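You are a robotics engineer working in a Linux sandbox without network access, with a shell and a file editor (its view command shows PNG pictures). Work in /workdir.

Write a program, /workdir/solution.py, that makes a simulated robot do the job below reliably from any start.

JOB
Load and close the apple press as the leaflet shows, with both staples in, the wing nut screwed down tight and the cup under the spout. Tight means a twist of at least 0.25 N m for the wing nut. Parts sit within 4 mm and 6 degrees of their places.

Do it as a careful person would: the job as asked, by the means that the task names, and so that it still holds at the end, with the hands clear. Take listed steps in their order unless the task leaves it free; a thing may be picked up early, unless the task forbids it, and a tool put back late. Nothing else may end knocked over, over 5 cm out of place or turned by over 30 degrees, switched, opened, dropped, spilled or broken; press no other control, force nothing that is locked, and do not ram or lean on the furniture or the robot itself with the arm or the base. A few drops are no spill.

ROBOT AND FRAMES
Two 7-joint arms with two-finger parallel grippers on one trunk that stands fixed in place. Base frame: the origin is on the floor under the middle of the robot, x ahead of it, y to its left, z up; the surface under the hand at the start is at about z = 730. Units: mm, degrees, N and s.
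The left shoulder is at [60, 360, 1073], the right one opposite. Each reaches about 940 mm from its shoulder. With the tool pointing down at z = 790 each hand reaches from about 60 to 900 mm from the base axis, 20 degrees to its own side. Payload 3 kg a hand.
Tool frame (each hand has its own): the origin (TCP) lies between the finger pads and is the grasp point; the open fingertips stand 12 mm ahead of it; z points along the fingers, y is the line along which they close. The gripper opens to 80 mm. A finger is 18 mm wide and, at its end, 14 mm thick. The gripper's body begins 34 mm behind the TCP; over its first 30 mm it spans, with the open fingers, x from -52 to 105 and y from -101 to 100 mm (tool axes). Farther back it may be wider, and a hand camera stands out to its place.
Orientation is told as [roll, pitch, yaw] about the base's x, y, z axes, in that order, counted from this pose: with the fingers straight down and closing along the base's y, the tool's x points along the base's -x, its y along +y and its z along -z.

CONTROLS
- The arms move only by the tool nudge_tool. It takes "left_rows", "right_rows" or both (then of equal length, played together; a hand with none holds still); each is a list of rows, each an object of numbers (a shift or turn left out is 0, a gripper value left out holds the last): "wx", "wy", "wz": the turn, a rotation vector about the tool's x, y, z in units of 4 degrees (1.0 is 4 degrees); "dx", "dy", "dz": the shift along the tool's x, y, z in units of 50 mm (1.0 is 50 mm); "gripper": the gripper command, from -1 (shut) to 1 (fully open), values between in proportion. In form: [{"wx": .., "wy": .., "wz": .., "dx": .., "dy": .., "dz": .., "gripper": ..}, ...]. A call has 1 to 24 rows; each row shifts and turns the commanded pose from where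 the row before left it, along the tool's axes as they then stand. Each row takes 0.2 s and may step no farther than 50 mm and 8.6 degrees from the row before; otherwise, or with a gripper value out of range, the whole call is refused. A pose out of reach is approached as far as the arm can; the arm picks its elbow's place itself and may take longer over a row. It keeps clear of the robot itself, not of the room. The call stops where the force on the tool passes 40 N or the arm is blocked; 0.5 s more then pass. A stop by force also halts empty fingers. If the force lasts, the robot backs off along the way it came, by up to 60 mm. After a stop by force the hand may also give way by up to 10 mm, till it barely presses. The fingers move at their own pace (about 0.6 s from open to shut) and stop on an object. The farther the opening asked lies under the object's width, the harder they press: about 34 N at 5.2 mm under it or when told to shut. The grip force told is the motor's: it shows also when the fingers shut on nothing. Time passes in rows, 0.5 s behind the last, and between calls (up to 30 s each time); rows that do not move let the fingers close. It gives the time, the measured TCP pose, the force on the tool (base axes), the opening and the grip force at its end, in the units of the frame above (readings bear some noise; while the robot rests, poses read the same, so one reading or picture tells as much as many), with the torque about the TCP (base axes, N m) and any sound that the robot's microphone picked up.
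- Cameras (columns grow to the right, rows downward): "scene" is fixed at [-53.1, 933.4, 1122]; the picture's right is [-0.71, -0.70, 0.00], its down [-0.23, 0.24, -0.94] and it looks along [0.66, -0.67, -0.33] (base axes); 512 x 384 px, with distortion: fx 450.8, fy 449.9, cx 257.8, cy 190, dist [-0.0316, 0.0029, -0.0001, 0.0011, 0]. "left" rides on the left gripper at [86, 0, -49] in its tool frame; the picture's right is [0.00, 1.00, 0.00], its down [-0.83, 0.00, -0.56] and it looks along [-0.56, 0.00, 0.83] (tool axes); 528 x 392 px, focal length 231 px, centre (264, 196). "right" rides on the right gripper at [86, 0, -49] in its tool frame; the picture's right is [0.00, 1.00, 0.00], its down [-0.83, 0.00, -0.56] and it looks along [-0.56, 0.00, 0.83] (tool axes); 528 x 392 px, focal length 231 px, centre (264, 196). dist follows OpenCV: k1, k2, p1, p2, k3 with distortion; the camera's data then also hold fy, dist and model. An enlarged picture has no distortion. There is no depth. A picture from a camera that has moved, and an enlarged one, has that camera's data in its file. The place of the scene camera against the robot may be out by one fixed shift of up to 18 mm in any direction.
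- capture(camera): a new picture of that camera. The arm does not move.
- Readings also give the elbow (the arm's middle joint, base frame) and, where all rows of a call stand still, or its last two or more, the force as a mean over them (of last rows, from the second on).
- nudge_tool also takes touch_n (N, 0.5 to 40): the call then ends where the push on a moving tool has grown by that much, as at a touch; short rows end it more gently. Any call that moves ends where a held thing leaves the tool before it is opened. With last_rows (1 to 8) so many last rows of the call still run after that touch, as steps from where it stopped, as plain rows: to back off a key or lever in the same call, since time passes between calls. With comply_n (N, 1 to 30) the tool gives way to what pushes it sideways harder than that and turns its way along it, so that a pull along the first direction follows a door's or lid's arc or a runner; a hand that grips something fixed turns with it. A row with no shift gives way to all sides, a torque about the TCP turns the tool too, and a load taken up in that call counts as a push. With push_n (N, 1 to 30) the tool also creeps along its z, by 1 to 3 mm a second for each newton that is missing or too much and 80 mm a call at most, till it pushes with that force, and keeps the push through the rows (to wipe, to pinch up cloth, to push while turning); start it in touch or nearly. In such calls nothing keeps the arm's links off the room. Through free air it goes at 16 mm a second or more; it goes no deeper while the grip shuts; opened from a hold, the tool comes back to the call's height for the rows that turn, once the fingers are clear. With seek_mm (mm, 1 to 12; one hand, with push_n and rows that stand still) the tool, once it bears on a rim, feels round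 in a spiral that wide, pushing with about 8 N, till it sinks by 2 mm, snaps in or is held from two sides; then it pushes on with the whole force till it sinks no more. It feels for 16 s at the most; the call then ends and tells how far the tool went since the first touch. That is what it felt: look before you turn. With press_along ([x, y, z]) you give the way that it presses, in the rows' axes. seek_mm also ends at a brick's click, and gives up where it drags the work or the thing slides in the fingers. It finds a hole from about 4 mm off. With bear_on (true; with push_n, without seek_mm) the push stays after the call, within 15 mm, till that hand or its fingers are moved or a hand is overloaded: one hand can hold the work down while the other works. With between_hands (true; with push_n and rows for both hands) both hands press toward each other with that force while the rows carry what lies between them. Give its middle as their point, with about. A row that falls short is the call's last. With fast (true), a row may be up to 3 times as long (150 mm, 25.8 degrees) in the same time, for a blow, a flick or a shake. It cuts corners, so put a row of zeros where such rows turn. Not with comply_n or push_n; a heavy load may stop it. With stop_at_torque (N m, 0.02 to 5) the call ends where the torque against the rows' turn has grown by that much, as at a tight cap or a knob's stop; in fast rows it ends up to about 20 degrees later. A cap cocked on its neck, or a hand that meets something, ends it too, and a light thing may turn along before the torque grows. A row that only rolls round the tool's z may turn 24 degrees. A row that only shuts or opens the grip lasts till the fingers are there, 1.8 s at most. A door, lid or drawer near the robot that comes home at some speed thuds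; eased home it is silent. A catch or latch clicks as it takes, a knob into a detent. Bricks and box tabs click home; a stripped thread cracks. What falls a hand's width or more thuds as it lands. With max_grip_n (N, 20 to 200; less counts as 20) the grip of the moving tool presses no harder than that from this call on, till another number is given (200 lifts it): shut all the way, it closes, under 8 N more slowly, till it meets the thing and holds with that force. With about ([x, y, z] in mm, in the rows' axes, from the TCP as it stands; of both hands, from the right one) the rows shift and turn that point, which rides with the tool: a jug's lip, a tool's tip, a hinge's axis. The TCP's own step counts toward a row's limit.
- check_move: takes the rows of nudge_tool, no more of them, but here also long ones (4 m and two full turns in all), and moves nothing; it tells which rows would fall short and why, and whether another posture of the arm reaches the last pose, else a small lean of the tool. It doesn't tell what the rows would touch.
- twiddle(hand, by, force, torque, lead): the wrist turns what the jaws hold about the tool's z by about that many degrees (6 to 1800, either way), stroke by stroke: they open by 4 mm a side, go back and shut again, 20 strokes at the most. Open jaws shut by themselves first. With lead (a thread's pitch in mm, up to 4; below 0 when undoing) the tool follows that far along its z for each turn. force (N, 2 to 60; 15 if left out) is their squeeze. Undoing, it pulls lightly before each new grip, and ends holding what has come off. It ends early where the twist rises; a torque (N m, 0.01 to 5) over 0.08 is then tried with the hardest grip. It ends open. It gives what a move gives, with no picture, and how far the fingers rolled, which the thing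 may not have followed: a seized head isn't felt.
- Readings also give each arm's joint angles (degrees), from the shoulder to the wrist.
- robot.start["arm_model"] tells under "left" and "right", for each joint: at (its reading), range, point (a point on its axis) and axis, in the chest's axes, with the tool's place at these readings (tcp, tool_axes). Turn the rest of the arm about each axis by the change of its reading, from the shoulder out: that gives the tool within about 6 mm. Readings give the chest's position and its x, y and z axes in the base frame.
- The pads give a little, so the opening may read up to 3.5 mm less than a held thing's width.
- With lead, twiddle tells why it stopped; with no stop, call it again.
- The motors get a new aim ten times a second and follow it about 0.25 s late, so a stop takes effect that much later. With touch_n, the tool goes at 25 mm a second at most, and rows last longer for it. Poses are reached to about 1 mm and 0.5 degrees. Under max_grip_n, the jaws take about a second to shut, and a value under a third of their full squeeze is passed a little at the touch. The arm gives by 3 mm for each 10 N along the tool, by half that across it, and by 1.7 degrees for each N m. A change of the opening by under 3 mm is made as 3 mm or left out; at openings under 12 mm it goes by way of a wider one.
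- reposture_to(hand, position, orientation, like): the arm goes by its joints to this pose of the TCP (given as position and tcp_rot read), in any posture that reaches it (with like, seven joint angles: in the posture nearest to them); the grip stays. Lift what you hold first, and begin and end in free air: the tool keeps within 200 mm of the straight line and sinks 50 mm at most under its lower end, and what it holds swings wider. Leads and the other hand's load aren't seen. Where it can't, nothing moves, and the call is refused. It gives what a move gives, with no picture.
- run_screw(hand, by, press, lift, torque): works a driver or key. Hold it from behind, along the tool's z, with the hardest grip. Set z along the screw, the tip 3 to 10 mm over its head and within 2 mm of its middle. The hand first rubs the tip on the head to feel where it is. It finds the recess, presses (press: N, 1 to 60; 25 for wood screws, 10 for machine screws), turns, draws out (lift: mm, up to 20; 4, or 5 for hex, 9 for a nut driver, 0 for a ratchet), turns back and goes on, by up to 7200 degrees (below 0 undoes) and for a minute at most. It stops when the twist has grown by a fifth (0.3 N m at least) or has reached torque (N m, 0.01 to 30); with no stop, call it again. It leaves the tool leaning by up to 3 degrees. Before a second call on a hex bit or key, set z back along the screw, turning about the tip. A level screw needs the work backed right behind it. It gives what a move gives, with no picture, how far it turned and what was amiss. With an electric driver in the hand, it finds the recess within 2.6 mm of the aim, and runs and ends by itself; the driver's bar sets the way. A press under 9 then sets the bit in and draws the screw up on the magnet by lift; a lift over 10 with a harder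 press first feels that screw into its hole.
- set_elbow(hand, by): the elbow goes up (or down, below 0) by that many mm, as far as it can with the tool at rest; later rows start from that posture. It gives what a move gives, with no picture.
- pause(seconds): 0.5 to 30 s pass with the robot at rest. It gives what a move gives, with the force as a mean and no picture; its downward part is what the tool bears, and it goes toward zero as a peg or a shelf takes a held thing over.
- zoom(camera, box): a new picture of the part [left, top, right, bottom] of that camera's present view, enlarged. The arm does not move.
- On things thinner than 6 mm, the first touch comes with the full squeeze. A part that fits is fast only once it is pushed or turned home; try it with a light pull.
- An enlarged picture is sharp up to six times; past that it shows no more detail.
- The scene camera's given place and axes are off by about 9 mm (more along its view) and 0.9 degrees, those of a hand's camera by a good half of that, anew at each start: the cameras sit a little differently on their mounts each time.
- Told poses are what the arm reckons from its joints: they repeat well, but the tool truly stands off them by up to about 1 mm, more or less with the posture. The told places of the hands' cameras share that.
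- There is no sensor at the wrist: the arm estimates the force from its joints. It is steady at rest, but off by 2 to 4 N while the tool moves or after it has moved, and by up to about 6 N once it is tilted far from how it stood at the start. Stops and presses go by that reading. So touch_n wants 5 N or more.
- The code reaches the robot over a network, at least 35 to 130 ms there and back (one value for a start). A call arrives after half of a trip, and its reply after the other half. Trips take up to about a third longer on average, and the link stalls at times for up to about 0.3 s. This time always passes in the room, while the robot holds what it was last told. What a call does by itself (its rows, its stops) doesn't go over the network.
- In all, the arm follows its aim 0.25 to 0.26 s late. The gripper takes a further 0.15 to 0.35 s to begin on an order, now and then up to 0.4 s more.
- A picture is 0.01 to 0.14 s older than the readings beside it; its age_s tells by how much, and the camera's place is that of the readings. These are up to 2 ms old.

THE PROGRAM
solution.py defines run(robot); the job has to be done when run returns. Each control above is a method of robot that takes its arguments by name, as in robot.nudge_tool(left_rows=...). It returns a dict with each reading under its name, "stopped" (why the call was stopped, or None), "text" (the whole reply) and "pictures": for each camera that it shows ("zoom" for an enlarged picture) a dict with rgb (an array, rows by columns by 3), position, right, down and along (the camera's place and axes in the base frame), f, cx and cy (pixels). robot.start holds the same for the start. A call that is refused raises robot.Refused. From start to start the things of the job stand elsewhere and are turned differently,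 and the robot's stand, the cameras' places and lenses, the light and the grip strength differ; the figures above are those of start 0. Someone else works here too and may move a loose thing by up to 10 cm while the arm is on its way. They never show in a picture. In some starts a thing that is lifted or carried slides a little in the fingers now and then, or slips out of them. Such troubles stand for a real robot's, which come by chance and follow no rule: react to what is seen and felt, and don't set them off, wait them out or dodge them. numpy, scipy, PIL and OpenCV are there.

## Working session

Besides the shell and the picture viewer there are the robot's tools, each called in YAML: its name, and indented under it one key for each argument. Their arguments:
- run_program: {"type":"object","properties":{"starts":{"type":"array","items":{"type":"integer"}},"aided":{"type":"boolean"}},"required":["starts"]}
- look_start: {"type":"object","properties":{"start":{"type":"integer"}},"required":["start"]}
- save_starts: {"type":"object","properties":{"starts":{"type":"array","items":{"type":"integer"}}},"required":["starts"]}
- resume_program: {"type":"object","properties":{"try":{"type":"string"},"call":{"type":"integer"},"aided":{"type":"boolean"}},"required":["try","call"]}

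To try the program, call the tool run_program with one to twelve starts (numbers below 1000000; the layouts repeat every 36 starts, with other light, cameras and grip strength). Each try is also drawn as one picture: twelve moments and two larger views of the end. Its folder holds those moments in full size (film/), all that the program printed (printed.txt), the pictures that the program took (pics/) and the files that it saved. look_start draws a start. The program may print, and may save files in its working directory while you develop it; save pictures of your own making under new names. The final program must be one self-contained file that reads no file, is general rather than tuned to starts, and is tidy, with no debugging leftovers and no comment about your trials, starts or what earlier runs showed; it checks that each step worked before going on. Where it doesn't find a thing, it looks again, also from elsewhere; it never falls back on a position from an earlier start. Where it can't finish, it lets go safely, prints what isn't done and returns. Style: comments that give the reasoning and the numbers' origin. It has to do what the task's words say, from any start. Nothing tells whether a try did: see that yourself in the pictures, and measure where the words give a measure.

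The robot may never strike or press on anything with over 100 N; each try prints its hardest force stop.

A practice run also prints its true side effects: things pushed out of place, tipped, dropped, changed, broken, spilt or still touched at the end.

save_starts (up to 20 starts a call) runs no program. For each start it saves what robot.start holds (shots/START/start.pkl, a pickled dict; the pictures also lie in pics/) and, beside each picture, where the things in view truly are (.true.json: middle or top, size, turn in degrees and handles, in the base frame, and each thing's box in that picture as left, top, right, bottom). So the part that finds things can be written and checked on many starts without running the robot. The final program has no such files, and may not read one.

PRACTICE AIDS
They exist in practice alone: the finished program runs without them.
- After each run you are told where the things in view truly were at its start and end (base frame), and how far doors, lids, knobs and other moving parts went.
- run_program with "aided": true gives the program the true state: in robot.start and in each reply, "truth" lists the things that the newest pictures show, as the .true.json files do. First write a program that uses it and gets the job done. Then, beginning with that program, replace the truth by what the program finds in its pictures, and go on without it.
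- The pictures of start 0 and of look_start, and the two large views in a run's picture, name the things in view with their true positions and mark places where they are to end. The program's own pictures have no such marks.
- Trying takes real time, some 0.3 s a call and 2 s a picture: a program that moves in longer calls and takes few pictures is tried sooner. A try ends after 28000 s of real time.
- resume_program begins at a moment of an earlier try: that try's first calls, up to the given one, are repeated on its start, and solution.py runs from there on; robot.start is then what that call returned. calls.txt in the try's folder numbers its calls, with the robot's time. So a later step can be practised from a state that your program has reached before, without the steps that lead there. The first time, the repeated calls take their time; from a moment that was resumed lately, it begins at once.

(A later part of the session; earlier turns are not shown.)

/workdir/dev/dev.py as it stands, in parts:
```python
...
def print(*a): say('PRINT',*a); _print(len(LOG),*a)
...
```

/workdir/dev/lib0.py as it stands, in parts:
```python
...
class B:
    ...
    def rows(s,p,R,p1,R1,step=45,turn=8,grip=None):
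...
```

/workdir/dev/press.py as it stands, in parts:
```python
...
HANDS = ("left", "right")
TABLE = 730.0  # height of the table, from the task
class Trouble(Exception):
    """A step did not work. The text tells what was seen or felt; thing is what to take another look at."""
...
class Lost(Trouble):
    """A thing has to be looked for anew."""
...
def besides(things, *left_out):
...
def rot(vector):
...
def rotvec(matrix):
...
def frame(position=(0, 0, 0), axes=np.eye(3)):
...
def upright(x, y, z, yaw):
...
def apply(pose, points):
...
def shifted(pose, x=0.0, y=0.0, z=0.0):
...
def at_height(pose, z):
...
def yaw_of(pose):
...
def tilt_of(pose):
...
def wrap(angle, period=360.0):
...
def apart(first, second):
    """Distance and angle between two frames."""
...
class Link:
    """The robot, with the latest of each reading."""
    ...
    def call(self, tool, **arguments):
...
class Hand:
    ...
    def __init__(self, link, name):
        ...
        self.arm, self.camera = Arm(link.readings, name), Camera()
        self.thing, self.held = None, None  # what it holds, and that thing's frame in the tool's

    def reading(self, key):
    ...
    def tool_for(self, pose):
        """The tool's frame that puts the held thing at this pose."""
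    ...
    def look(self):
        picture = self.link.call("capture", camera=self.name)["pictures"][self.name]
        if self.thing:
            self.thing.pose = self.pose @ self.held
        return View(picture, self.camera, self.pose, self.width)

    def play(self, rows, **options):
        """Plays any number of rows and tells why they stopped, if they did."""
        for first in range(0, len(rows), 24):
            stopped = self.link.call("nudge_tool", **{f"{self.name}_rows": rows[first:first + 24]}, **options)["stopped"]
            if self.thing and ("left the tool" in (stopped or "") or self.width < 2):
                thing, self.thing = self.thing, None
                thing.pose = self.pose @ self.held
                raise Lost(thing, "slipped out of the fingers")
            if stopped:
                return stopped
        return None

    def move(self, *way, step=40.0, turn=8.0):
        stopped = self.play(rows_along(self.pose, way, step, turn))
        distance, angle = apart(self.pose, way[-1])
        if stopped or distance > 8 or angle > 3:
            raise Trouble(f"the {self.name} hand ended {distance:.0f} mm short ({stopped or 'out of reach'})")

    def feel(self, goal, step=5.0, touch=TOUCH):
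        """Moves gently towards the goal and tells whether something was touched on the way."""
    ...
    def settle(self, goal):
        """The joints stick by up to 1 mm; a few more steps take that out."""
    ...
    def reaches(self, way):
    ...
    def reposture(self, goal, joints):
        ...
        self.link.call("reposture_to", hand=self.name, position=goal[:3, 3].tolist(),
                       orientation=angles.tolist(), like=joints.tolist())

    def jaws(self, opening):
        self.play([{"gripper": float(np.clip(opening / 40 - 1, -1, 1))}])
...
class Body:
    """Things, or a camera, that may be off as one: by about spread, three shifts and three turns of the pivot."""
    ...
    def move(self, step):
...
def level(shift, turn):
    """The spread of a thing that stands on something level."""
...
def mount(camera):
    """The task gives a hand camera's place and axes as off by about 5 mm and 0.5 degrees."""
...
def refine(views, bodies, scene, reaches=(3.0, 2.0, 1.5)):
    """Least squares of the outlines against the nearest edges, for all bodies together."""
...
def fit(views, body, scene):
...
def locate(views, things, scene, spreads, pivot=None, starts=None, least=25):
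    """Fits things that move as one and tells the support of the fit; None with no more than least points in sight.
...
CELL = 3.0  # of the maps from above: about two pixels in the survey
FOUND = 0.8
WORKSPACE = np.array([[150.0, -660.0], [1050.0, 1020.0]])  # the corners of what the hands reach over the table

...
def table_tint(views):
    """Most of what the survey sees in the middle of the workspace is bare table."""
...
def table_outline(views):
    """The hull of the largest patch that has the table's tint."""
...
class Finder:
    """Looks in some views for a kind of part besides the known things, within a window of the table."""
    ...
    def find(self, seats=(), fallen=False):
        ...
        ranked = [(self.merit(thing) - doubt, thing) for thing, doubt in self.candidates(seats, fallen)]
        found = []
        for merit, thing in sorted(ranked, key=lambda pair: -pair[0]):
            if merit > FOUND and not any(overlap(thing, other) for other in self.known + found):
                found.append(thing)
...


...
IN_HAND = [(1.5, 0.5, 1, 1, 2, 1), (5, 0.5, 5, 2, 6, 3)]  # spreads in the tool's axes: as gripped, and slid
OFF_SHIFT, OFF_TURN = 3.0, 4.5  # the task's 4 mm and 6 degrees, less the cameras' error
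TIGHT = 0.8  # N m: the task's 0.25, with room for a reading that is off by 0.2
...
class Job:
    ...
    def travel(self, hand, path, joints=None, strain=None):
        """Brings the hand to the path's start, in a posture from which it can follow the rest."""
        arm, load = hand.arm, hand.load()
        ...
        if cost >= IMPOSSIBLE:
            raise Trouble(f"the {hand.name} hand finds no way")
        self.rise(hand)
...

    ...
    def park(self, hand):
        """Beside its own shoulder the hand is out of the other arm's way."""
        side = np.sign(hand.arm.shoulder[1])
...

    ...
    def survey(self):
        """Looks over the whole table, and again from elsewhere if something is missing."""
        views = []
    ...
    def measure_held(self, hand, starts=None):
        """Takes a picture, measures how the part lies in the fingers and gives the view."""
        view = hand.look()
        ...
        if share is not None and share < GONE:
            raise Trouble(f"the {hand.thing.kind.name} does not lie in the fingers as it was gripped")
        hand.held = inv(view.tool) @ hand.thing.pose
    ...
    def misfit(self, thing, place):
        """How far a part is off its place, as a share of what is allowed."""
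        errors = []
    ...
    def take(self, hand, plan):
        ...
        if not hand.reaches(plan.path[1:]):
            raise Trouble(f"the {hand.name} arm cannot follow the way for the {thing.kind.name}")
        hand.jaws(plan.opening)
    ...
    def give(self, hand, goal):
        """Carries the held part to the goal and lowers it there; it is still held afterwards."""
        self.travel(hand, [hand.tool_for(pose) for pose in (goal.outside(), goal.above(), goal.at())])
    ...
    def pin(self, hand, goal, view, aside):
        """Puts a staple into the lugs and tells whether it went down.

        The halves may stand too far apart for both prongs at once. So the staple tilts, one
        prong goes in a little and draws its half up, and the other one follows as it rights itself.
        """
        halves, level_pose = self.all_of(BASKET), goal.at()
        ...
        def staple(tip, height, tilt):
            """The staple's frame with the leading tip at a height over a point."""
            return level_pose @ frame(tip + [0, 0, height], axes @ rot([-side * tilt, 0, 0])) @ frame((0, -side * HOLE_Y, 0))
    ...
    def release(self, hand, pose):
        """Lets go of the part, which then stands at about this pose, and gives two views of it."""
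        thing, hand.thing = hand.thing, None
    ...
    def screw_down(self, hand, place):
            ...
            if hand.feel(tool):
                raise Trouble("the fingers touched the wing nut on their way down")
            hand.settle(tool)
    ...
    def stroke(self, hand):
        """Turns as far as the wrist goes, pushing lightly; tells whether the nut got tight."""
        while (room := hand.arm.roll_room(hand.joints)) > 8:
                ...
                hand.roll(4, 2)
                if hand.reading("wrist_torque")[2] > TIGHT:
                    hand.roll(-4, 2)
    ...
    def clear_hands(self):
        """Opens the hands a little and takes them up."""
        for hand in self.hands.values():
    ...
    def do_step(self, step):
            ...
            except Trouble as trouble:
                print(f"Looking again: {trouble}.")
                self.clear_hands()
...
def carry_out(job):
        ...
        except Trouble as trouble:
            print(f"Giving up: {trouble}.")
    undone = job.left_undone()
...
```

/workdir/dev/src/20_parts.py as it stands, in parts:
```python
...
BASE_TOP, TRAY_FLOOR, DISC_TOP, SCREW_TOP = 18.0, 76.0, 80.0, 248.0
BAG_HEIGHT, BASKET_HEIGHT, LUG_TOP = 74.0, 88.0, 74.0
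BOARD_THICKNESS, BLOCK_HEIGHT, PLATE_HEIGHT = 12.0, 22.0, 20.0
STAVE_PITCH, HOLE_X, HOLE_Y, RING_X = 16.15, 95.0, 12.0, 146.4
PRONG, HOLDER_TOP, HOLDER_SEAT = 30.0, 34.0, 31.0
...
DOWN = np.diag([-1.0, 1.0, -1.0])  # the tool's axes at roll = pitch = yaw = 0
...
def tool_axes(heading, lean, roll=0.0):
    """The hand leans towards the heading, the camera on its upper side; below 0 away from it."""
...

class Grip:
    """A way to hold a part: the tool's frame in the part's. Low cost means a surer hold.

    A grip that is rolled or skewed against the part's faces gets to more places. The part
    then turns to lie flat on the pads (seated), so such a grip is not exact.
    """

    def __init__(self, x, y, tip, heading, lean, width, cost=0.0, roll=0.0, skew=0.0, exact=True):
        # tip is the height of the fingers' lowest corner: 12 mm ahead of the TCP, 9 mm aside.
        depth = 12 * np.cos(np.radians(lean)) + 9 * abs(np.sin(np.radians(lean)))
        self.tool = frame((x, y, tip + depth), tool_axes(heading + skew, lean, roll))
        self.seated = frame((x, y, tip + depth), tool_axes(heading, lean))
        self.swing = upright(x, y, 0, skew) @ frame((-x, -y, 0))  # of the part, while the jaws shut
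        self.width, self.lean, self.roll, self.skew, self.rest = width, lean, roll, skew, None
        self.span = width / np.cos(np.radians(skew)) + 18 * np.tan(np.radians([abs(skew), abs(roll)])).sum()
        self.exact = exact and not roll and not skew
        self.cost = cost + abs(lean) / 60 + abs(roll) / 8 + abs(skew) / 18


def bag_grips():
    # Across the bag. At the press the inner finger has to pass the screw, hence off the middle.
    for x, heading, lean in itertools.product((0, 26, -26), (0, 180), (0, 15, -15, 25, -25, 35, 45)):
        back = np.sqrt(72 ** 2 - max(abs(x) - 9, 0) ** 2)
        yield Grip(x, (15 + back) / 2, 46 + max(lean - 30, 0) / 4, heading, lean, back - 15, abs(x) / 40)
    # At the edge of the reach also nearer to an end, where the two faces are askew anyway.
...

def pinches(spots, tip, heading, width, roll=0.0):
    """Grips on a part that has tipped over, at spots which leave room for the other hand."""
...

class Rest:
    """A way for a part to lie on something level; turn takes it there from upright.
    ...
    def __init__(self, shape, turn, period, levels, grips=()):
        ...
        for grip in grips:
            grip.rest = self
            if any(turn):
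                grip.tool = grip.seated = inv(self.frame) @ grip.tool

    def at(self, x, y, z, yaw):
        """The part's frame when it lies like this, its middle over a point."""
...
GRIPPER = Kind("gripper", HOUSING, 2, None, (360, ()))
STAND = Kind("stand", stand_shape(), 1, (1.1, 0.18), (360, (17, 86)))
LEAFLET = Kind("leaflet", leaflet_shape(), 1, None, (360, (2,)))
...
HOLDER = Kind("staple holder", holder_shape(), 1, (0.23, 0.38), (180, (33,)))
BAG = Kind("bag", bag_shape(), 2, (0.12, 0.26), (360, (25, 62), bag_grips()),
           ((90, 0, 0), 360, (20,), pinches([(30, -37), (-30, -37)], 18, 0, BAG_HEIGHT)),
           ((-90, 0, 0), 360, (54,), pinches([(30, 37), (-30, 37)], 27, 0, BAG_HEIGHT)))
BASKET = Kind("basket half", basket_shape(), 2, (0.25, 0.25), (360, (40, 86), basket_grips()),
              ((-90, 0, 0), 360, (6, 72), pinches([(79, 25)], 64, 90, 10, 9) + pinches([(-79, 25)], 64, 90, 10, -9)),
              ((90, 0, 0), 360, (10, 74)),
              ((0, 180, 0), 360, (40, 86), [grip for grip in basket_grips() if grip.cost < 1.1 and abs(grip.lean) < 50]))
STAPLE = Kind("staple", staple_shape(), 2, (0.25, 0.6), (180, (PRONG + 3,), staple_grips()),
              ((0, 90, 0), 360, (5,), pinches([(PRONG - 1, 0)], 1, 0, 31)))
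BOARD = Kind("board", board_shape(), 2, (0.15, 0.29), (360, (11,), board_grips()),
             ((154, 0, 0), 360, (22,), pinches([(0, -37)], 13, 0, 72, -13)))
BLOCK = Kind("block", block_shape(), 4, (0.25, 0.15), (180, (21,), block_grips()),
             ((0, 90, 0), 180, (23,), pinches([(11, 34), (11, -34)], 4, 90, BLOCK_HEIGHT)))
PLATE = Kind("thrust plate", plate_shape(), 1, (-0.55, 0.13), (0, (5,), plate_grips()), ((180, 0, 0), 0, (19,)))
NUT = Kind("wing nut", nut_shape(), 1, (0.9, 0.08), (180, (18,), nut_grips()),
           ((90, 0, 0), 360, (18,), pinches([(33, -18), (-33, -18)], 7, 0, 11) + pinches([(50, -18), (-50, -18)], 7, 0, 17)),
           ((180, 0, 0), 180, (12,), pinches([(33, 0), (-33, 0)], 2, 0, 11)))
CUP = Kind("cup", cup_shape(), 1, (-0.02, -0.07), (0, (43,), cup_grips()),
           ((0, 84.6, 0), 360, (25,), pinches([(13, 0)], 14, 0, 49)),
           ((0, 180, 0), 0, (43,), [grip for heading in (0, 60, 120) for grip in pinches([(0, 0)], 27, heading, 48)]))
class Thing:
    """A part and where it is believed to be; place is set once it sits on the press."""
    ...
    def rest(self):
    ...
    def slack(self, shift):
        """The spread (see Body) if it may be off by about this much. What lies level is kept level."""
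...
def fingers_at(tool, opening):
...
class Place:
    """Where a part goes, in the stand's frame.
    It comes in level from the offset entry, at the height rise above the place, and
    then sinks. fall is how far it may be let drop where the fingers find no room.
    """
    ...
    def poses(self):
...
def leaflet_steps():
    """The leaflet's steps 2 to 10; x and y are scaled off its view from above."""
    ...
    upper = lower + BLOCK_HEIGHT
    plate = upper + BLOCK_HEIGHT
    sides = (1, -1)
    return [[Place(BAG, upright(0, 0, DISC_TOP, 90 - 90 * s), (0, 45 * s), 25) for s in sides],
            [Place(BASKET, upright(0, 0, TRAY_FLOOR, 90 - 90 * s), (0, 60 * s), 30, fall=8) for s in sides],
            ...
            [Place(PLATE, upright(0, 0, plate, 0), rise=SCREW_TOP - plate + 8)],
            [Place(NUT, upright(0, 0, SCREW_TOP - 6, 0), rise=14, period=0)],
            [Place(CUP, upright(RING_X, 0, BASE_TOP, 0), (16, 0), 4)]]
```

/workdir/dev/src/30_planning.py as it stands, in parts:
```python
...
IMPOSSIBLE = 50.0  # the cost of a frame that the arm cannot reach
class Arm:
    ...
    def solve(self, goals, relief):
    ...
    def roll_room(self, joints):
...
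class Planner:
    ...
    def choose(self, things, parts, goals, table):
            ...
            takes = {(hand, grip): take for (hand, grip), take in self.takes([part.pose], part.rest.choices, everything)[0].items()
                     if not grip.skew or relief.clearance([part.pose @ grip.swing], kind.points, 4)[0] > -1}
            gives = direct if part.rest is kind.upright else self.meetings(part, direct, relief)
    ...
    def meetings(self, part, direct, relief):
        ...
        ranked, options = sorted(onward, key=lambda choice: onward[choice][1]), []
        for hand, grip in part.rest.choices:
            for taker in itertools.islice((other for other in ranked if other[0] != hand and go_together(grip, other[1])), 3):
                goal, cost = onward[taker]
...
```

```bash
cd /workdir; export OMP_NUM_THREADS=1 OPENBLAS_NUM_THREADS=1
cat > dev/src/60_job.py <<'E'


# ---------------------------------------------------------------- the job

# Where the hands survey the table from, 360 mm above it: x, y, heading and lean.
STATIONS = {"right": [(680, -300, 0, 0), (640, -60, 25, 0), (450, -380, -70, 20), (450, -60, 60, 20), (560, -200, 160, 20)],
            "left": [(680, 250, 0, 0), (640, 600, 25, 0), (430, 620, 70, 20), (450, 200, -60, 20), (560, 400, -160, 20)]}
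OTHER_STATIONS = {"right": [(720, -160, -30, 0), (600, -460, -100, 10), (400, -220, 0, 15), (560, -20, 110, 15)],
                  "left": [(720, 440, 30, 0), (580, 720, 100, 10), (400, 420, 0, 15), (580, 120, -110, 15)]}
# The parts that are easiest to tell come first; what is known is left out of the later searches.
SEARCH_ORDER = (STAND, PLATE, NUT, BOARD, LEAFLET, HOLDER, BASKET, BAG, BLOCK, CUP, STAPLE)
NEARBY = 210.0  # a thing is moved by 100 mm at most, and one that falls may roll about as far again
SEEN, GONE = 0.45, 0.3  # an outline's support: a thing in its place has over 0.5, bare table under 0.2
IN_HAND = [(1.5, 0.5, 1, 1, 2, 1), (5, 0.5, 5, 2, 6, 3)]  # spreads in the tool's axes: as gripped, and slid
ASKEW = (3, 3, 4, 4, 4, 3)  # the spread of a part that may have caught on an edge
OFF_SHIFT, OFF_TURN = 2.6, 4.5  # the task's 4 mm and 6 degrees, less the cameras' error
TIGHT = 0.8  # N m: the task's 0.25, with room for a reading that is off by 0.2
MOST_ATTEMPTS = 12  # at one part, stages on the way included


class Job:
    def __init__(self, link):
        self.hands = {name: Hand(link, name) for name in HANDS}
        self.planner = Planner({name: hand.arm for name, hand in self.hands.items()})
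        self.steps = leaflet_steps()
        self.things, self.table = [], None
        self.setbacks = Counter()  # for each choice of hand and grip

    # ------------------------------------------------------------ what is where

    def all_of(self, kind):
        return [thing for thing in self.things if thing.kind is kind]

    @property
    def stand(self):
        return self.all_of(STAND)[0]

    def press(self):
        return self.all_of(STAND) + [thing for thing in self.things if thing.place]

    def loose(self, *kinds):
        return [thing for thing in besides(self.things, *self.press()) if not kinds or thing.kind in kinds]

    def missing(self):
        return [kind for kind in SEARCH_ORDER if len(self.all_of(kind)) < kind.count]

    def undone(self):
        """The open places of each step that is not done, in the leaflet's order."""
        steps = [besides(step, *(thing.place for thing in self.things)) for step in self.steps]
        return [places for places in steps if places]

    def relief(self, hand):
        return Relief(besides(self.things, hand.thing))

    def misfit(self, thing, place):
        """How far a part is off its place, as a share of what is allowed."""
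        errors, middle = [], thing.kind.shape.middle
        for pose in place.poses():
            own = inv(self.stand.pose @ pose) @ thing.pose
            turn = norm(rotvec(own[:3, :3])) if place.period else tilt_of(own)
            errors.append(max(norm(apply(own, middle) - middle) / OFF_SHIFT, turn / OFF_TURN))
        return min(errors)

    def adopt(self):
        """Counts the parts of the present step that sit in their places. The nut has to be tight as well."""
        for place in itertools.chain(*self.undone()[:1]):
            for part in self.loose(place.kind):
                if part.kind is not NUT and self.misfit(part, place) < 1:
                    part.place = place

    # ------------------------------------------------------------ getting about

    def travel(self, hand, path, joints=None, strain=None):
        """Brings the hand to the path's start, in a posture from which it can follow the rest."""
        arm, load, relief = hand.arm, hand.load(), self.relief(hand)
        pace = dict(step=30.0, turn=7.0) if hand.thing else {}
        if joints is None:
            (joints,), (strain,) = arm.solve(path[:1], relief)
        cost, way, _ = arm.best_way(hand.joints, hand.pose, path, relief, load)
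        # A change of posture swings the hand about, so with a load it is the last resort.
        if cost < (IMPOSSIBLE if hand.thing else min(strain + 1.6, IMPOSSIBLE)) and hand.reaches(way):
            return hand.move(*way, **pace)
        gate = arm.gate(path[0])
        cost, way, joints = arm.best_way(joints, path[0], [gate], relief, load)
        if cost >= IMPOSSIBLE:
            raise Trouble(f"the {hand.name} hand finds no way")
        self.rise(hand)
        hand.reposture(gate, joints)
        hand.move(*way[::-1], path[0], **pace)

    def rise(self, hand):
        hand.move(*hand.arm.best_way(hand.joints, hand.pose, [hand.arm.gate(hand.pose)], self.relief(hand), hand.load())[1])

    def park(self, hand):
        """Beside its own shoulder the hand is out of the other arm's way."""
        side = np.sign(hand.arm.shoulder[1])
        pose = frame((270, 620 * side, TABLE + 430), tool_axes(50 * side, 0))
        if apart(hand.pose, pose)[0] > 20:
            self.travel(hand, [pose])

    def call_up(self, name):
        for hand in self.hands.values():
            if hand.name != name:
                self.park(hand)
        return self.hands[name]

    # ------------------------------------------------------------ looking

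    def tour(self, name, tools):
        """The views of one hand from those of the frames that it gets to."""
        hand, views = self.call_up(name), []
        hand.jaws(80)
        for tool in tools:
            try:
                self.travel(hand, [tool])
            except Trouble as trouble:
                print(f"One view is left out: {trouble}.")
            else:
                views.append(hand.look())
        return views

    def survey(self):
        """Looks over the whole table, and again from elsewhere if something is missing."""
        views = []
        for stations in (STATIONS, OTHER_STATIONS):
            for name, spots in stations.items():
                views += self.tour(name, [frame((x, y, TABLE + 360), tool_axes(*angles)) for x, y, *angles in spots])
            if self.table is None:
                self.first_sight(views)
            else:
                self.recognise(views, WORKSPACE)
            if not self.missing():
                return

    def first_sight(self, views):
        """The fingers show how each camera sits, the bare table its colour cast. All parts stand upright so far."""
        for hand in self.hands.values():
            own = [view for view in views if view.camera is hand.camera]
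            for _ in range(2):
                fit(own, mount(hand.camera), [])
            hand.camera.tint = table_tint(own)
        self.table = table_outline(views)
        for kinds in (SEARCH_ORDER[:4], SEARCH_ORDER[4:-1]):
            self.find(views, kinds, WORKSPACE, fallen=False)
            # Each thing is seen from several sides, which also trims the cameras' places.
            bodies = [Body([thing], thing.slack(5)) for thing in self.things]
            refine(views, bodies + [mount(hand.camera) for hand in self.hands.values()], self.things, (4, 3, 2, 1.5))
        self.find(views, [STAPLE], WORKSPACE, fallen=False)

    def find(self, views, kinds, window, fallen):
        for kind in kinds:
            seats = [self.stand.pose @ pose for places in self.undone()[:1] for place in places
                     for pose in place.poses() if place.kind is kind and self.all_of(STAND)]
            seats += [holder.pose @ frame((0, side * HOLDER_SEAT, HOLDER_TOP - PRONG))
                      for holder in self.all_of(HOLDER) for side in (1, -1) if kind is STAPLE]
            finder = Finder(views, kind, self.things, self.table, window)
            self.things += finder.find(seats, fallen and bool(kind.upright.choices))[:kind.count - len(self.all_of(kind))]

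    def recognise(self, views, window):
        """Checks the things that the views show, and looks for those that are missing."""
        if self.all_of(STAND):
            self.find_press(views, window)
        for thing in self.loose():
            if self.support_of(views, thing, least=80) < SEEN:
                self.things.remove(thing)
        # A part that falls may shift those that were put on last.
        for step in [step for step in self.steps if step not in self.undone()][-1:]:
            for part in [thing for thing in self.things if thing.place in step and thing.kind is not NUT]:
                if self.support_of(views, part, least=80) < GONE or self.misfit(part, part.place) > 1.3:
                    part.place = None
        self.find(views, self.missing(), window, fallen=True)
        if self.all_of(STAND):
            self.adopt()

    def look_around(self, trouble):
        """Looks from several sides at the thing that a trouble was about, or at where it was last."""
        point = trouble.thing.middle()
        point[2] = min(point[2], self.relief(self.hands["left"]).under(point, 0), TABLE + 120)
        try:
            views = self.tour(*self.planner.viewpoints(point, Relief(self.things)))
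        finally:
            if isinstance(trouble, Lost) and trouble.thing in self.loose():
                self.things.remove(trouble.thing)
        if views:
            self.recognise(views, point[:2] + [[-NEARBY], [NEARBY]])

    def support_of(self, views, thing, least=25):
        """Measures a thing anew and tells its outline's support; 1 if too little of it is in sight to doubt it."""
        spreads = [thing.slack(3)] + [ASKEW] * bool(thing.pose[2, 3] > TABLE + BASE_TOP / 2)
        share = locate(views, [thing], self.things, spreads, least=least)
        return 1.0 if share is None else share

    def measure_press(self, views):
        share = locate(views, self.press(), self.things, [level(0.8, 0.25), level(2.5, 1)], self.stand.pose, least=60)
        if share is not None and share < GONE:
            raise Lost(self.stand)

    def find_press(self, views, window):
        try:
            self.measure_press(views)
        except Lost:
            guesses = Finder(views, STAND, self.loose(), self.table, window).guesses(STAND.upright, [0], 4)
            locate(views, self.press(), self.things, [level(8, 5)], starts=[self.stand.pose, *guesses])

    def measure_held(self, hand):
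        """Takes a picture, measures how the part lies in the fingers and gives the view."""
        view = hand.look()
        starts = [view.tool @ inv(hand.grip.seated), hand.thing.pose]
        share = locate([view], [hand.thing], self.things, IN_HAND, view.tool, starts)
        if share is not None and share < GONE:
            raise Trouble(f"the {hand.thing.kind.name} does not lie in the fingers as it was gripped")
        if share is not None:
            hand.held = inv(view.tool) @ hand.thing.pose
        return view

    # ------------------------------------------------------------ taking and giving

    def take(self, hand, plan):
        thing, grip = plan.thing, plan.grip
        self.travel(hand, plan.path, plan.joints, plan.strain)
        if not hand.reaches(plan.path[1:]):
            raise Trouble(f"the {hand.name} arm cannot follow the way for the {thing.kind.name}")
        hand.jaws(plan.opening)
        views, planned = [hand.look()], thing.middle()
        if self.support_of(views, thing) < SEEN:
            raise Lost(thing)
        for other in besides(self.loose(), thing):
            if norm(other.middle() - planned) < 260 and self.support_of(views, other, least=80) < GONE:
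                raise Lost(other)
        hand.move(shifted(thing.pose @ grip.tool, z=HOVER - 10))
        hand.come_to(thing, grip)
        # One more look, since the thing may have been moved during the way down.
        if (locate([hand.look()], [Thing(thing.kind, thing.pose)], besides(self.things, thing), [thing.slack(2)]) or 1) < GONE:
            raise Lost(thing)
        if thing.kind is BLOCK and grip.exact:
            self.check_side(hand, thing, grip)
        hand.grasp(thing, grip)
        hand.move(shifted(hand.pose, z=LIFT), step=12.0)
        self.measure_held(hand)

    def check_side(self, hand, block, grip):
        """A block is 24 mm wide and 22 high. Which side is up is hard to see, but the jaws tell."""
        hand.jaws(0)
        if 1 < abs(hand.width - grip.width) < 3:
            (rest,) = besides(BLOCK.rests, block.rest)
            lying = block.pose @ inv(block.rest.centred)
            block.pose = lying @ rest.centred
            raise Trouble("the block lies on its other side")

    def hand_over(self, giver, meeting):
        """Brings the held part to the meeting and gives the other hand, which then holds it."""
        thing, taker, grip = giver.thing, self.hands[meeting.hand], meeting.grip
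        self.travel(giver, [giver.tool_for(pose) for pose in (meeting.outside(), meeting.above(), meeting.at())])
        self.measure_held(giver)
        if hands_clash(inv(giver.held), giver.width, grip.tool, grip.width, 2.0):
            raise Trouble(f"the {thing.kind.name} has slid too far for the other hand to take it")
        self.travel(taker, [backed(meeting.at() @ grip.tool, back) for back in (WAIT, WAIT / 2, 0)])
        taker.jaws(grip.width + OPENINGS[1] + 4)
        try:
            giver.move(giver.tool_for(meeting.at()), step=30.0)
            self.measure_held(giver)
            for back in (WAIT / 2, 45):
                taker.move(backed(thing.pose @ grip.tool, back), step=25.0)
                scene = self.things + [Thing(GRIPPER, giver.pose), *fingers_at(giver.pose, giver.width)]
                locate([taker.look()], [thing], scene, [(1.5,) * 6])
            giver.check_hold()
            taker.come_to(thing, grip)
            taker.grasp(thing, grip)
            giver.let_go(OPENINGS[1])
        finally:
            # The empty hand backs away first, and then out of the other's way.
            empty = giver if taker.thing else taker
            empty.jaws(empty.width + RELEASE * (empty is taker))
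            empty.move(backed(empty.pose, 30), step=8.0)
            empty.move(backed(empty.pose, WAIT - 60))
            self.park(empty)
        self.measure_held(taker)
        return taker

    def give(self, hand, goal):
        """Carries the held part to the goal and lowers it there; it is still held afterwards."""
        self.travel(hand, [hand.tool_for(pose) for pose in (goal.outside(), goal.above(), goal.at())])
        if goal.place:
            self.measure_press([self.measure_held(hand)])
        # What catches on an edge is lifted and tried again a little to the side.
        for aside in ((0, 0), (0, 0), (1.5, 0), (0, 1.5), (-1.5, 0), (0, -1.5)):
            hand.move(hand.tool_for(goal.above()), step=15.0)
            view = self.measure_held(hand)
            if goal.place:
                self.measure_press([view])
            if goal.place and hand.thing.kind is STAPLE:
                down = self.pin(hand, goal, view, aside)
            else:
                hand.settle(hand.tool_for(goal.at(*aside, goal.rise)))
                down = hand.lower(goal.at(*aside), goal.fall)
            if down:
                return
            hand.move(at_height(hand.pose, hand.tool_for(goal.above())[2, 3]), step=12.0)
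        raise Trouble(f"the {hand.thing.kind.name} does not go down where it should", goal.stand)

    def pin(self, hand, goal, view, aside):
        """Puts a staple into the lugs and tells whether it went down.

        The halves may stand too far apart for both prongs at once. So the staple tilts, one
        prong goes in a little and draws its half up, and the other one follows as it rights itself.
        """
        halves, level_pose = self.all_of(BASKET), goal.at()
        refine([view], [Body([half], level(1.5, 1.5)) for half in halves], self.things)
        holes = np.vstack([apply(half.pose, [(x, HOLE_Y, LUG_TOP) for x in (HOLE_X, -HOLE_X)]) for half in halves])
        holes = apply(inv(level_pose), holes + self.stand.pose[:3, :2] @ aside)
        lead, other = sorted(holes[np.argsort(norm(holes, axis=1))[:2]], key=lambda hole: -abs(hole[1]))
        side = np.sign(lead[1])
        line = (lead - other) / norm(lead - other)
        axes = rot([0, 0, -np.degrees(np.arcsin(side * line[0]))])

        def staple(tip, height, tilt):
            """The staple's frame with the leading tip at a height over a point."""
            return level_pose @ frame(tip + [0, 0, height], axes @ rot([-side * tilt, 0, 0])) @ frame((0, -side * HOLE_Y, 0))

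        hand.move(hand.tool_for(staple(lead, 6, 15)), step=10.0, turn=4.0)
        hand.settle(hand.tool_for(staple(lead, 3, 15)))
        drawn = other + 2 * HOLE_Y * line
        for pose in (staple(lead, -4, 15), staple(drawn, -4, 15), staple(drawn, -5, 0), staple(drawn, -16, 0)):
            if hand.feel(hand.tool_for(pose), step=1.0):
                return False
        # With both prongs in, the staple takes the halves along to the middle.
        hand.feel(hand.tool_for(goal.at(z=PRONG - 18)), step=1.0)
        return hand.lower(hand.pose @ hand.held @ frame((0, 0, 18 - PRONG)))

    def release(self, hand, pose, ease=0.0):
        """Lets go of the part, which then stands at about this pose, and gives two views of it."""
        thing = hand.thing
        if ease:
            hand.move(shifted(hand.pose, z=ease))
        hand.let_go(RELEASE + 2)
        thing.pose = pose
        hand.move(shifted(hand.pose, z=HOVER / 2), step=10.0)
        views = [hand.look()]
        hand.move(shifted(hand.pose, z=HOVER / 2))
        return views + [hand.look()]

    def free_spot(self, hand):
        return self.planner.free_spot(hand.name, hand.grip, hand.thing, self.relief(hand), self.table)

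    def transfer(self, plan):
        hand, thing, goal = self.call_up(plan.hand), plan.thing, plan.goal
        self.take(hand, plan)
        if isinstance(goal, Meeting):
            hand = self.hand_over(hand, goal)
            goal = goal.onward or self.free_spot(hand)
        self.give(hand, goal)
        if thing.kind is NUT and goal.place:
            thing.pose = upright(*hand.pose[:2, 3], hand.pose[2, 3] - hand.grip.tool[2, 3], yaw_of(hand.pose @ hand.held))
            hand.thing = None
            return self.screw_down(hand, thing, goal.place)
        # The finger inside a basket half rests on the bag and would drag it along as it opens.
        views = self.release(hand, goal.at(), 2.0 * (thing.kind is BASKET and bool(goal.place)))
        if goal.place:
            self.measure_press(views)
        if self.support_of(views, thing) < GONE:
            raise Lost(thing)
        self.adopt()
        thing.detours += not thing.place
        if goal.place and not thing.place:
            raise Trouble(f"the {thing.kind.name} seems to be off its place", thing)

    # ------------------------------------------------------------ the wing nut

    def screw_down(self, hand, nut, place):
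        """Turns the nut, which is on the screw and in the jaws, down in half turns till it is tight."""
        for _ in range(20):  # 12 mm at a pitch of 2 mm are 12 half turns
            before = hand.pose
            tight = self.stroke(hand)
            sunk = before[2, 3] - hand.pose[2, 3]
            nut.pose = upright(*nut.pose[:3, 3] - [0, 0, sunk], yaw_of(nut.pose) + yaw_of(hand.pose @ inv(before)))
            hand.jaws(56)
            hand.move(shifted(hand.pose, z=34))
            if tight and nut.pose[2, 3] - (self.stand.pose @ place.pose)[2, 3] > 5:
                raise Trouble("the wing nut jams above the plate", nut)
            if tight:
                nut.place = place
                return
            hand.roll(-180, 22.5)
            self.grip_nut(hand, nut)
        raise Trouble("the wing nut does not get tight", nut)

    def grip_nut(self, hand, nut):
        """The pads may slip on the hub, so the wings are looked at anew.

        The fingers come down 35 degrees ahead, close behind the wings, which they push once it gets hard.
        """
        foot = nut.pose[:3, 3]
        locate([hand.look()], [nut], self.things, [level(1, 3), level(1, 20)])
        nut.pose = upright(*foot, yaw_of(nut.pose))
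        heading = yaw_of(hand.pose @ frame(axes=DOWN))
        tool = frame(foot + [0, 0, 21], tool_axes(heading + wrap(yaw_of(nut.pose) - 35 - heading, 180), 0))
        hand.move(shifted(tool, z=30))
        if hand.feel(tool):
            raise Trouble("the fingers touched the wing nut on their way down", nut)
        hand.settle(tool)
        hand.jaws(0)

    def stroke(self, hand):
        """Turns as far as the wrist goes, pushing lightly; tells whether the nut got tight."""
        for _ in range(8):
            room = hand.arm.roll_room(hand.joints)
            if room > 8 and hand.roll(min(room, 240), 10, push_n=5, stop_at_torque=0.5):
                # The torque reads true only at rest, so the last of the way goes in small steps.
                for _ in range(4):
                    hand.roll(4, 2)
                    if hand.reading("wrist_torque")[2] > TIGHT:
                        hand.roll(-2, 2)
                        return True
        return False

    def resume_nut(self, nut, place):
        """Goes back to a nut that is on the screw already."""
        takes = self.planner.takes([nut.pose], [choice for choice in NUT.upright.choices if choice[1].exact], Relief(self.things))[0]
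        if not takes:
            raise Trouble("no hand gets at the wing nut", nut)
        name, grip = min(takes, key=lambda choice: takes[choice][1])
        hand = self.call_up(name)
        hand.jaws(56)
        self.travel(hand, [shifted(nut.pose @ grip.tool, z=34)])
        self.grip_nut(hand, nut)
        self.screw_down(hand, nut, place)

    # ------------------------------------------------------------ all steps

    def advance(self, places):
        """One transfer towards filling one of the places."""
        parts = self.loose(places[0].kind)
        if parts[0].kind is NUT and norm(apply(inv(self.stand.pose), parts[0].middle())[:2]) < 4:
            return self.resume_nut(parts[0], places[0])
        # A part that lies on the press but not in its place is in the others' way.
        parts = [part for part in parts if norm(part.middle()[:2] - self.stand.pose[:2, 3]) < 115] or parts
        goals = [Goal(pose, place, self.stand) for place in places for pose in place.poses()]
        plans = self.planner.choose(self.things, parts, goals, self.table)
        if not plans:
            raise Trouble(f"no grip brings the {parts[0].kind.name} to its place", parts[0])
        plan = min(plans, key=lambda plan: plan.cost + self.setbacks[plan.hand, plan.grip])
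        try:
            self.transfer(plan)
        except Trouble:
            self.setbacks[plan.hand, plan.grip] += 1
            raise

    def set_down(self, hand):
        """Puts down, by feel, what the hand still holds after a trouble."""
        thing = hand.thing
        hand.feel(shifted(hand.pose, z=LIFT), step=10.0, touch=15.0)
        goal = self.free_spot(self.call_up(hand.name))
        self.travel(hand, [hand.tool_for(goal.at(z=2 * LIFT)), hand.tool_for(goal.at())])
        hand.lower(goal.at())
        self.release(hand, goal.at())
        return Trouble(f"the {thing.kind.name} was put down", thing)

    def clear_hands(self):
        """Opens the hands a little and takes them up."""
        for hand in self.hands.values():
            if hand.pose[2, 3] < TABLE + SCREW_TOP + 80:
                hand.let_go(RELEASE)
                hand.feel(shifted(hand.pose, z=HOVER), step=10.0, touch=15.0)
                self.rise(hand)

    def recover(self, troubles):
        """Frees the hands and looks at what the troubles were about."""
        troubles += [self.set_down(hand) for hand in self.hands.values() if hand.thing]
        self.clear_hands()
        while troubles:
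            trouble = troubles.pop()
            if trouble.thing in self.things:
                self.look_around(trouble)
        if self.missing():
            self.survey()

    def work(self):
        for hand in self.hands.values():
            hand.move(at_height(hand.pose, TABLE + 370))
        self.survey()
        self.load()

    def load(self):
        troubles, attempts = [], Counter()
        while self.undone():
            places = self.undone()[0]
            attempts[tuple(places)] += not troubles
            attempts[None] += bool(troubles)
            if not troubles and not (self.all_of(STAND) and self.loose(places[0].kind)):
                raise Trouble(f"the {(places[0].kind if self.all_of(STAND) else STAND).name} is not to be seen")
            if attempts[tuple(places)] > MOST_ATTEMPTS or attempts[None] > 3 * MOST_ATTEMPTS:
                raise Trouble(f"the {places[0].kind.name} does not get into its place")
            try:
                self.recover(troubles) if troubles else self.advance(places)
            except Trouble as trouble:
                print(f"Looking again: {trouble}.")
                troubles.append(trouble)

    def leave(self):
        for hand in self.hands.values():
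            if hand.thing:
                self.set_down(hand)
        self.clear_hands()
        for hand in self.hands.values():
            self.park(hand)


def carry_out(job):
    for action in (job.work, job.leave):
        try:
            action()
        except Trouble as trouble:
            print(f"Giving up: {trouble}.")
    undone = ", ".join(place.kind.name for places in job.undone() for place in places)
    print(f"Not done, since these are not in place: {undone}." if undone else
          "The press is loaded and closed, the wing nut is tight and the cup is under the spout.")


def run(robot):
    carry_out(Job(Link(robot)))
E
python3 - <<'E'
p='dev/src/40_hands.py'; s=open(p).read()
s=s.replace('''        self.thing, self.held = None, None  # what it holds, and that thing's frame in the tool's
''','''        self.thing, self.grip, self.held = None, None, None  # what it holds, how, and that thing's frame in the tool's
''')
old=s[s.index('    def play('):s.index('    def move(')]
new='''    def play(self, rows, **options):
        """Plays any number of rows and tells why they stopped, if they did."""
        for first in range(0, len(rows), 24):
            stopped = self.link.call("nudge_tool", **{f"{self.name}_rows": rows[first:first + 24]}, **options)["stopped"]
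            self.check_hold("left the tool" in (stopped or ""))
            if stopped:
                return stopped
        return None

    def check_hold(self, slipped=False):
        if self.thing:
            self.thing.pose = self.pose @ self.held
            if slipped or self.width < 2:
                thing, self.thing = self.thing, None
                raise Lost(thing, "slipped out of the fingers")

'''
s=s.replace(old,new)
s=s.replace('''        picture = self.link.call("capture", camera=self.name)["pictures"][self.name]
        if self.thing:
            self.thing.pose = self.pose @ self.held
''','''        picture = self.link.call("capture", camera=self.name)["pictures"][self.name]
        self.check_hold()
''')
s=s.replace('''                       orientation=angles.tolist(), like=joints.tolist())
''','''                       orientation=angles.tolist(), like=joints.tolist())
        self.check_hold()
''')
s+='''
    def come_to(self, thing, grip):
        """Feels the last of the way to a grip. Beside a flat part the fingertips may just touch the table."""
        tool = thing.pose @ grip.tool
        if not self.feel(tool):
            self.settle(tool)
        elif apart(self.pose, tool)[0] > 2.5:
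            raise Trouble(f"the {self.name} hand touched something on its way to the {thing.kind.name}", thing)

    def grasp(self, thing, grip):
        self.jaws(0)
        if abs(self.width - grip.width) > (4 if grip.exact else 9):
            raise Trouble(f"the jaws shut to {self.width:.0f} mm on the {thing.kind.name}, not to {grip.width:.0f}", thing)
        self.thing, self.grip, self.held = thing, grip, inv(self.pose) @ thing.pose

    def lower(self, pose, fall=0.0):
        """Lowers the held part by feel to about this pose and tells whether it got down there."""
        tool = self.tool_for(pose)
        if not (self.pose[2, 3] > tool[2, 3] + fall + 7 and self.feel(shifted(tool, z=fall + 6), step=4.0)):
            self.feel(shifted(tool, z=-10), step=1.2)
        return self.pose[2, 3] - tool[2, 3] < fall + 2.8

    def let_go(self, by):
        self.thing = None
        self.jaws(self.width + by)
'''
open(p,'w').write(s)

p='dev/src/20_parts.py'; s=open(p).read()
old=s[s.index('class Grip:'):s.index('def bag_grips')]
new='''class Grip:
    """A way to hold a part: the tool's frame in the part's. Low cost means a surer hold.

    A grip that is rolled or skewed against the part's faces, which may themselves slant, gets
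    to more places. The part then turns to lie flat on the pads (seated), so such a grip is not exact.
    """

    def __init__(self, x, y, tip, heading, lean, width, cost=0.0, roll=0.0, skew=0.0, exact=True, slant=0.0):
        # tip is the height of the fingers' lowest corner: 12 mm ahead of the TCP, 9 mm aside.
        depth = 12 * np.cos(np.radians(lean)) + 9 * abs(np.sin(np.radians(lean)))
        self.tool = frame((x, y, tip + depth), tool_axes(heading + skew, lean, slant + roll))
        self.seated = frame((x, y, tip + depth), tool_axes(heading, lean, slant))
        self.width, self.lean, self.roll, self.skew, self.rest = width, lean, roll, skew, None
        self.span = width / np.cos(np.radians(skew)) + 18 * np.tan(np.radians([abs(skew), abs(roll)])).sum()
        self.exact = exact and not roll and not skew
        self.cost = cost + abs(lean) / 60 + abs(roll) / 8 + abs(skew) / 18

    def swung(self, pose):
        """Where a skewed grip turns the part to while the jaws shut."""
        middle = apply(pose, self.tool[:3, 3])
        return frame(middle, rot([0, 0, self.skew])) @ frame(-middle) @ pose


'''
s=s.replace(old,new)
old=s[s.index('def pinches('):s.index('class Rest:')]
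new='''def pinches(spots, tip, heading, width, slant=0.0, cost=0.0):
    """Grips on a part that has tipped over, at spots which leave room for the other hand."""
    return [Grip(x, y, tip, heading + flip, lean, width, cost, roll, skew, slant=slant * np.cos(np.radians(flip)))
            for (x, y), flip, lean in itertools.product(spots, (0, 180), (0, -20, 20, 40))
            for roll, skew in ((0, 0), (0, 25), (0, -25), (0, 45), (0, -45), (18, 0), (-18, 0))]


'''
s=s.replace(old,new)
s=s.replace('''            grip.rest = self
            if any(turn):
                grip.tool = grip.seated = inv(self.frame) @ grip.tool
''','''            grip.tool, grip.seated, grip.rest = inv(self.frame) @ grip.tool, inv(self.frame) @ grip.seated, self
''')
s=s.replace("pinches([(PRONG - 1, 0)], 1, 0, 31)))","pinches([(PRONG - 1, 0)], 1, 0, 31) + pinches([(14, 0)], 1, 0, 28, cost=1)\n               + pinches([(PRONG + 20, 0)], 1, 0, 22, cost=1)))")
s=s.replace("[Place(NUT, upright(0, 0, SCREW_TOP - 6, 0), rise=14, period=0)]","[Place(NUT, upright(0, 0, nut, 0), rise=SCREW_TOP - nut + 8, fall=SCREW_TOP - nut - 6, period=0)]")
s=s.replace("    plate = upper + BLOCK_HEIGHT\n","    plate = upper + BLOCK_HEIGHT\n    nut = plate + PLATE_HEIGHT\n")
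s=s.replace("fall is how far it may be let drop where the fingers find no room.","It may stop short by fall: where the fingers find no room, or the thread begins.")
open(p,'w').write(s)

p='dev/src/30_planning.py'; s=open(p).read()
s=s.replace("relief.clearance([part.pose @ grip.swing], kind.points, 4)","relief.clearance([grip.swung(part.pose)], kind.points, 4)")
s=s.replace('''        for hand, grip in part.rest.choices:
            for taker''','''        for hand, grip in (choice for choice in part.rest.choices if choice[1].exact):
            for taker''')
open(p,'w').write(s)

p='dev/src/50_vision.py'; s=open(p).read()
s=s.replace("FOUND = 0.8\n","FOUND = 0.73  # the merit of a part is over 0.8, that of a likeness on other things under 0.7\n")
s=s.replace('''        found = []
        for merit, thing in sorted(ranked, key=lambda pair: -pair[0]):
            if merit > FOUND and''','''        found, least = [], FOUND - 0.15 * (self.kind is CUP)  # the white cup gains little by its colour
        for merit, thing in sorted(ranked, key=lambda pair: -pair[0]):
            if merit > least and''')
open(p,'w').write(s)
E
./dev/build.sh; python3 -c "
import sys; sys.path.insert(0,'dev')
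from press import *
print(BAG.upright.frame.round(2), STAND.upright.frame[2,3], [k.upright.frame[2,3] for k in SEARCH_ORDER])"
```

```text
[[ 1.  0.  0.  0.]
 [ 0.  1.  0.  0.]
 [ 0.  0.  1. -0.]
 [ 0.  0.  0.  1.]] -0.0 [np.float64(-0.0), np.float64(-0.0), np.float64(-0.0), np.float64(-0.0), np.float64(-0.0), np.float64(-0.0), np.float64(-0.0), np.float64(-0.0), np.float64(-0.0), np.float64(-0.0), np.float64(-0.0)]
```

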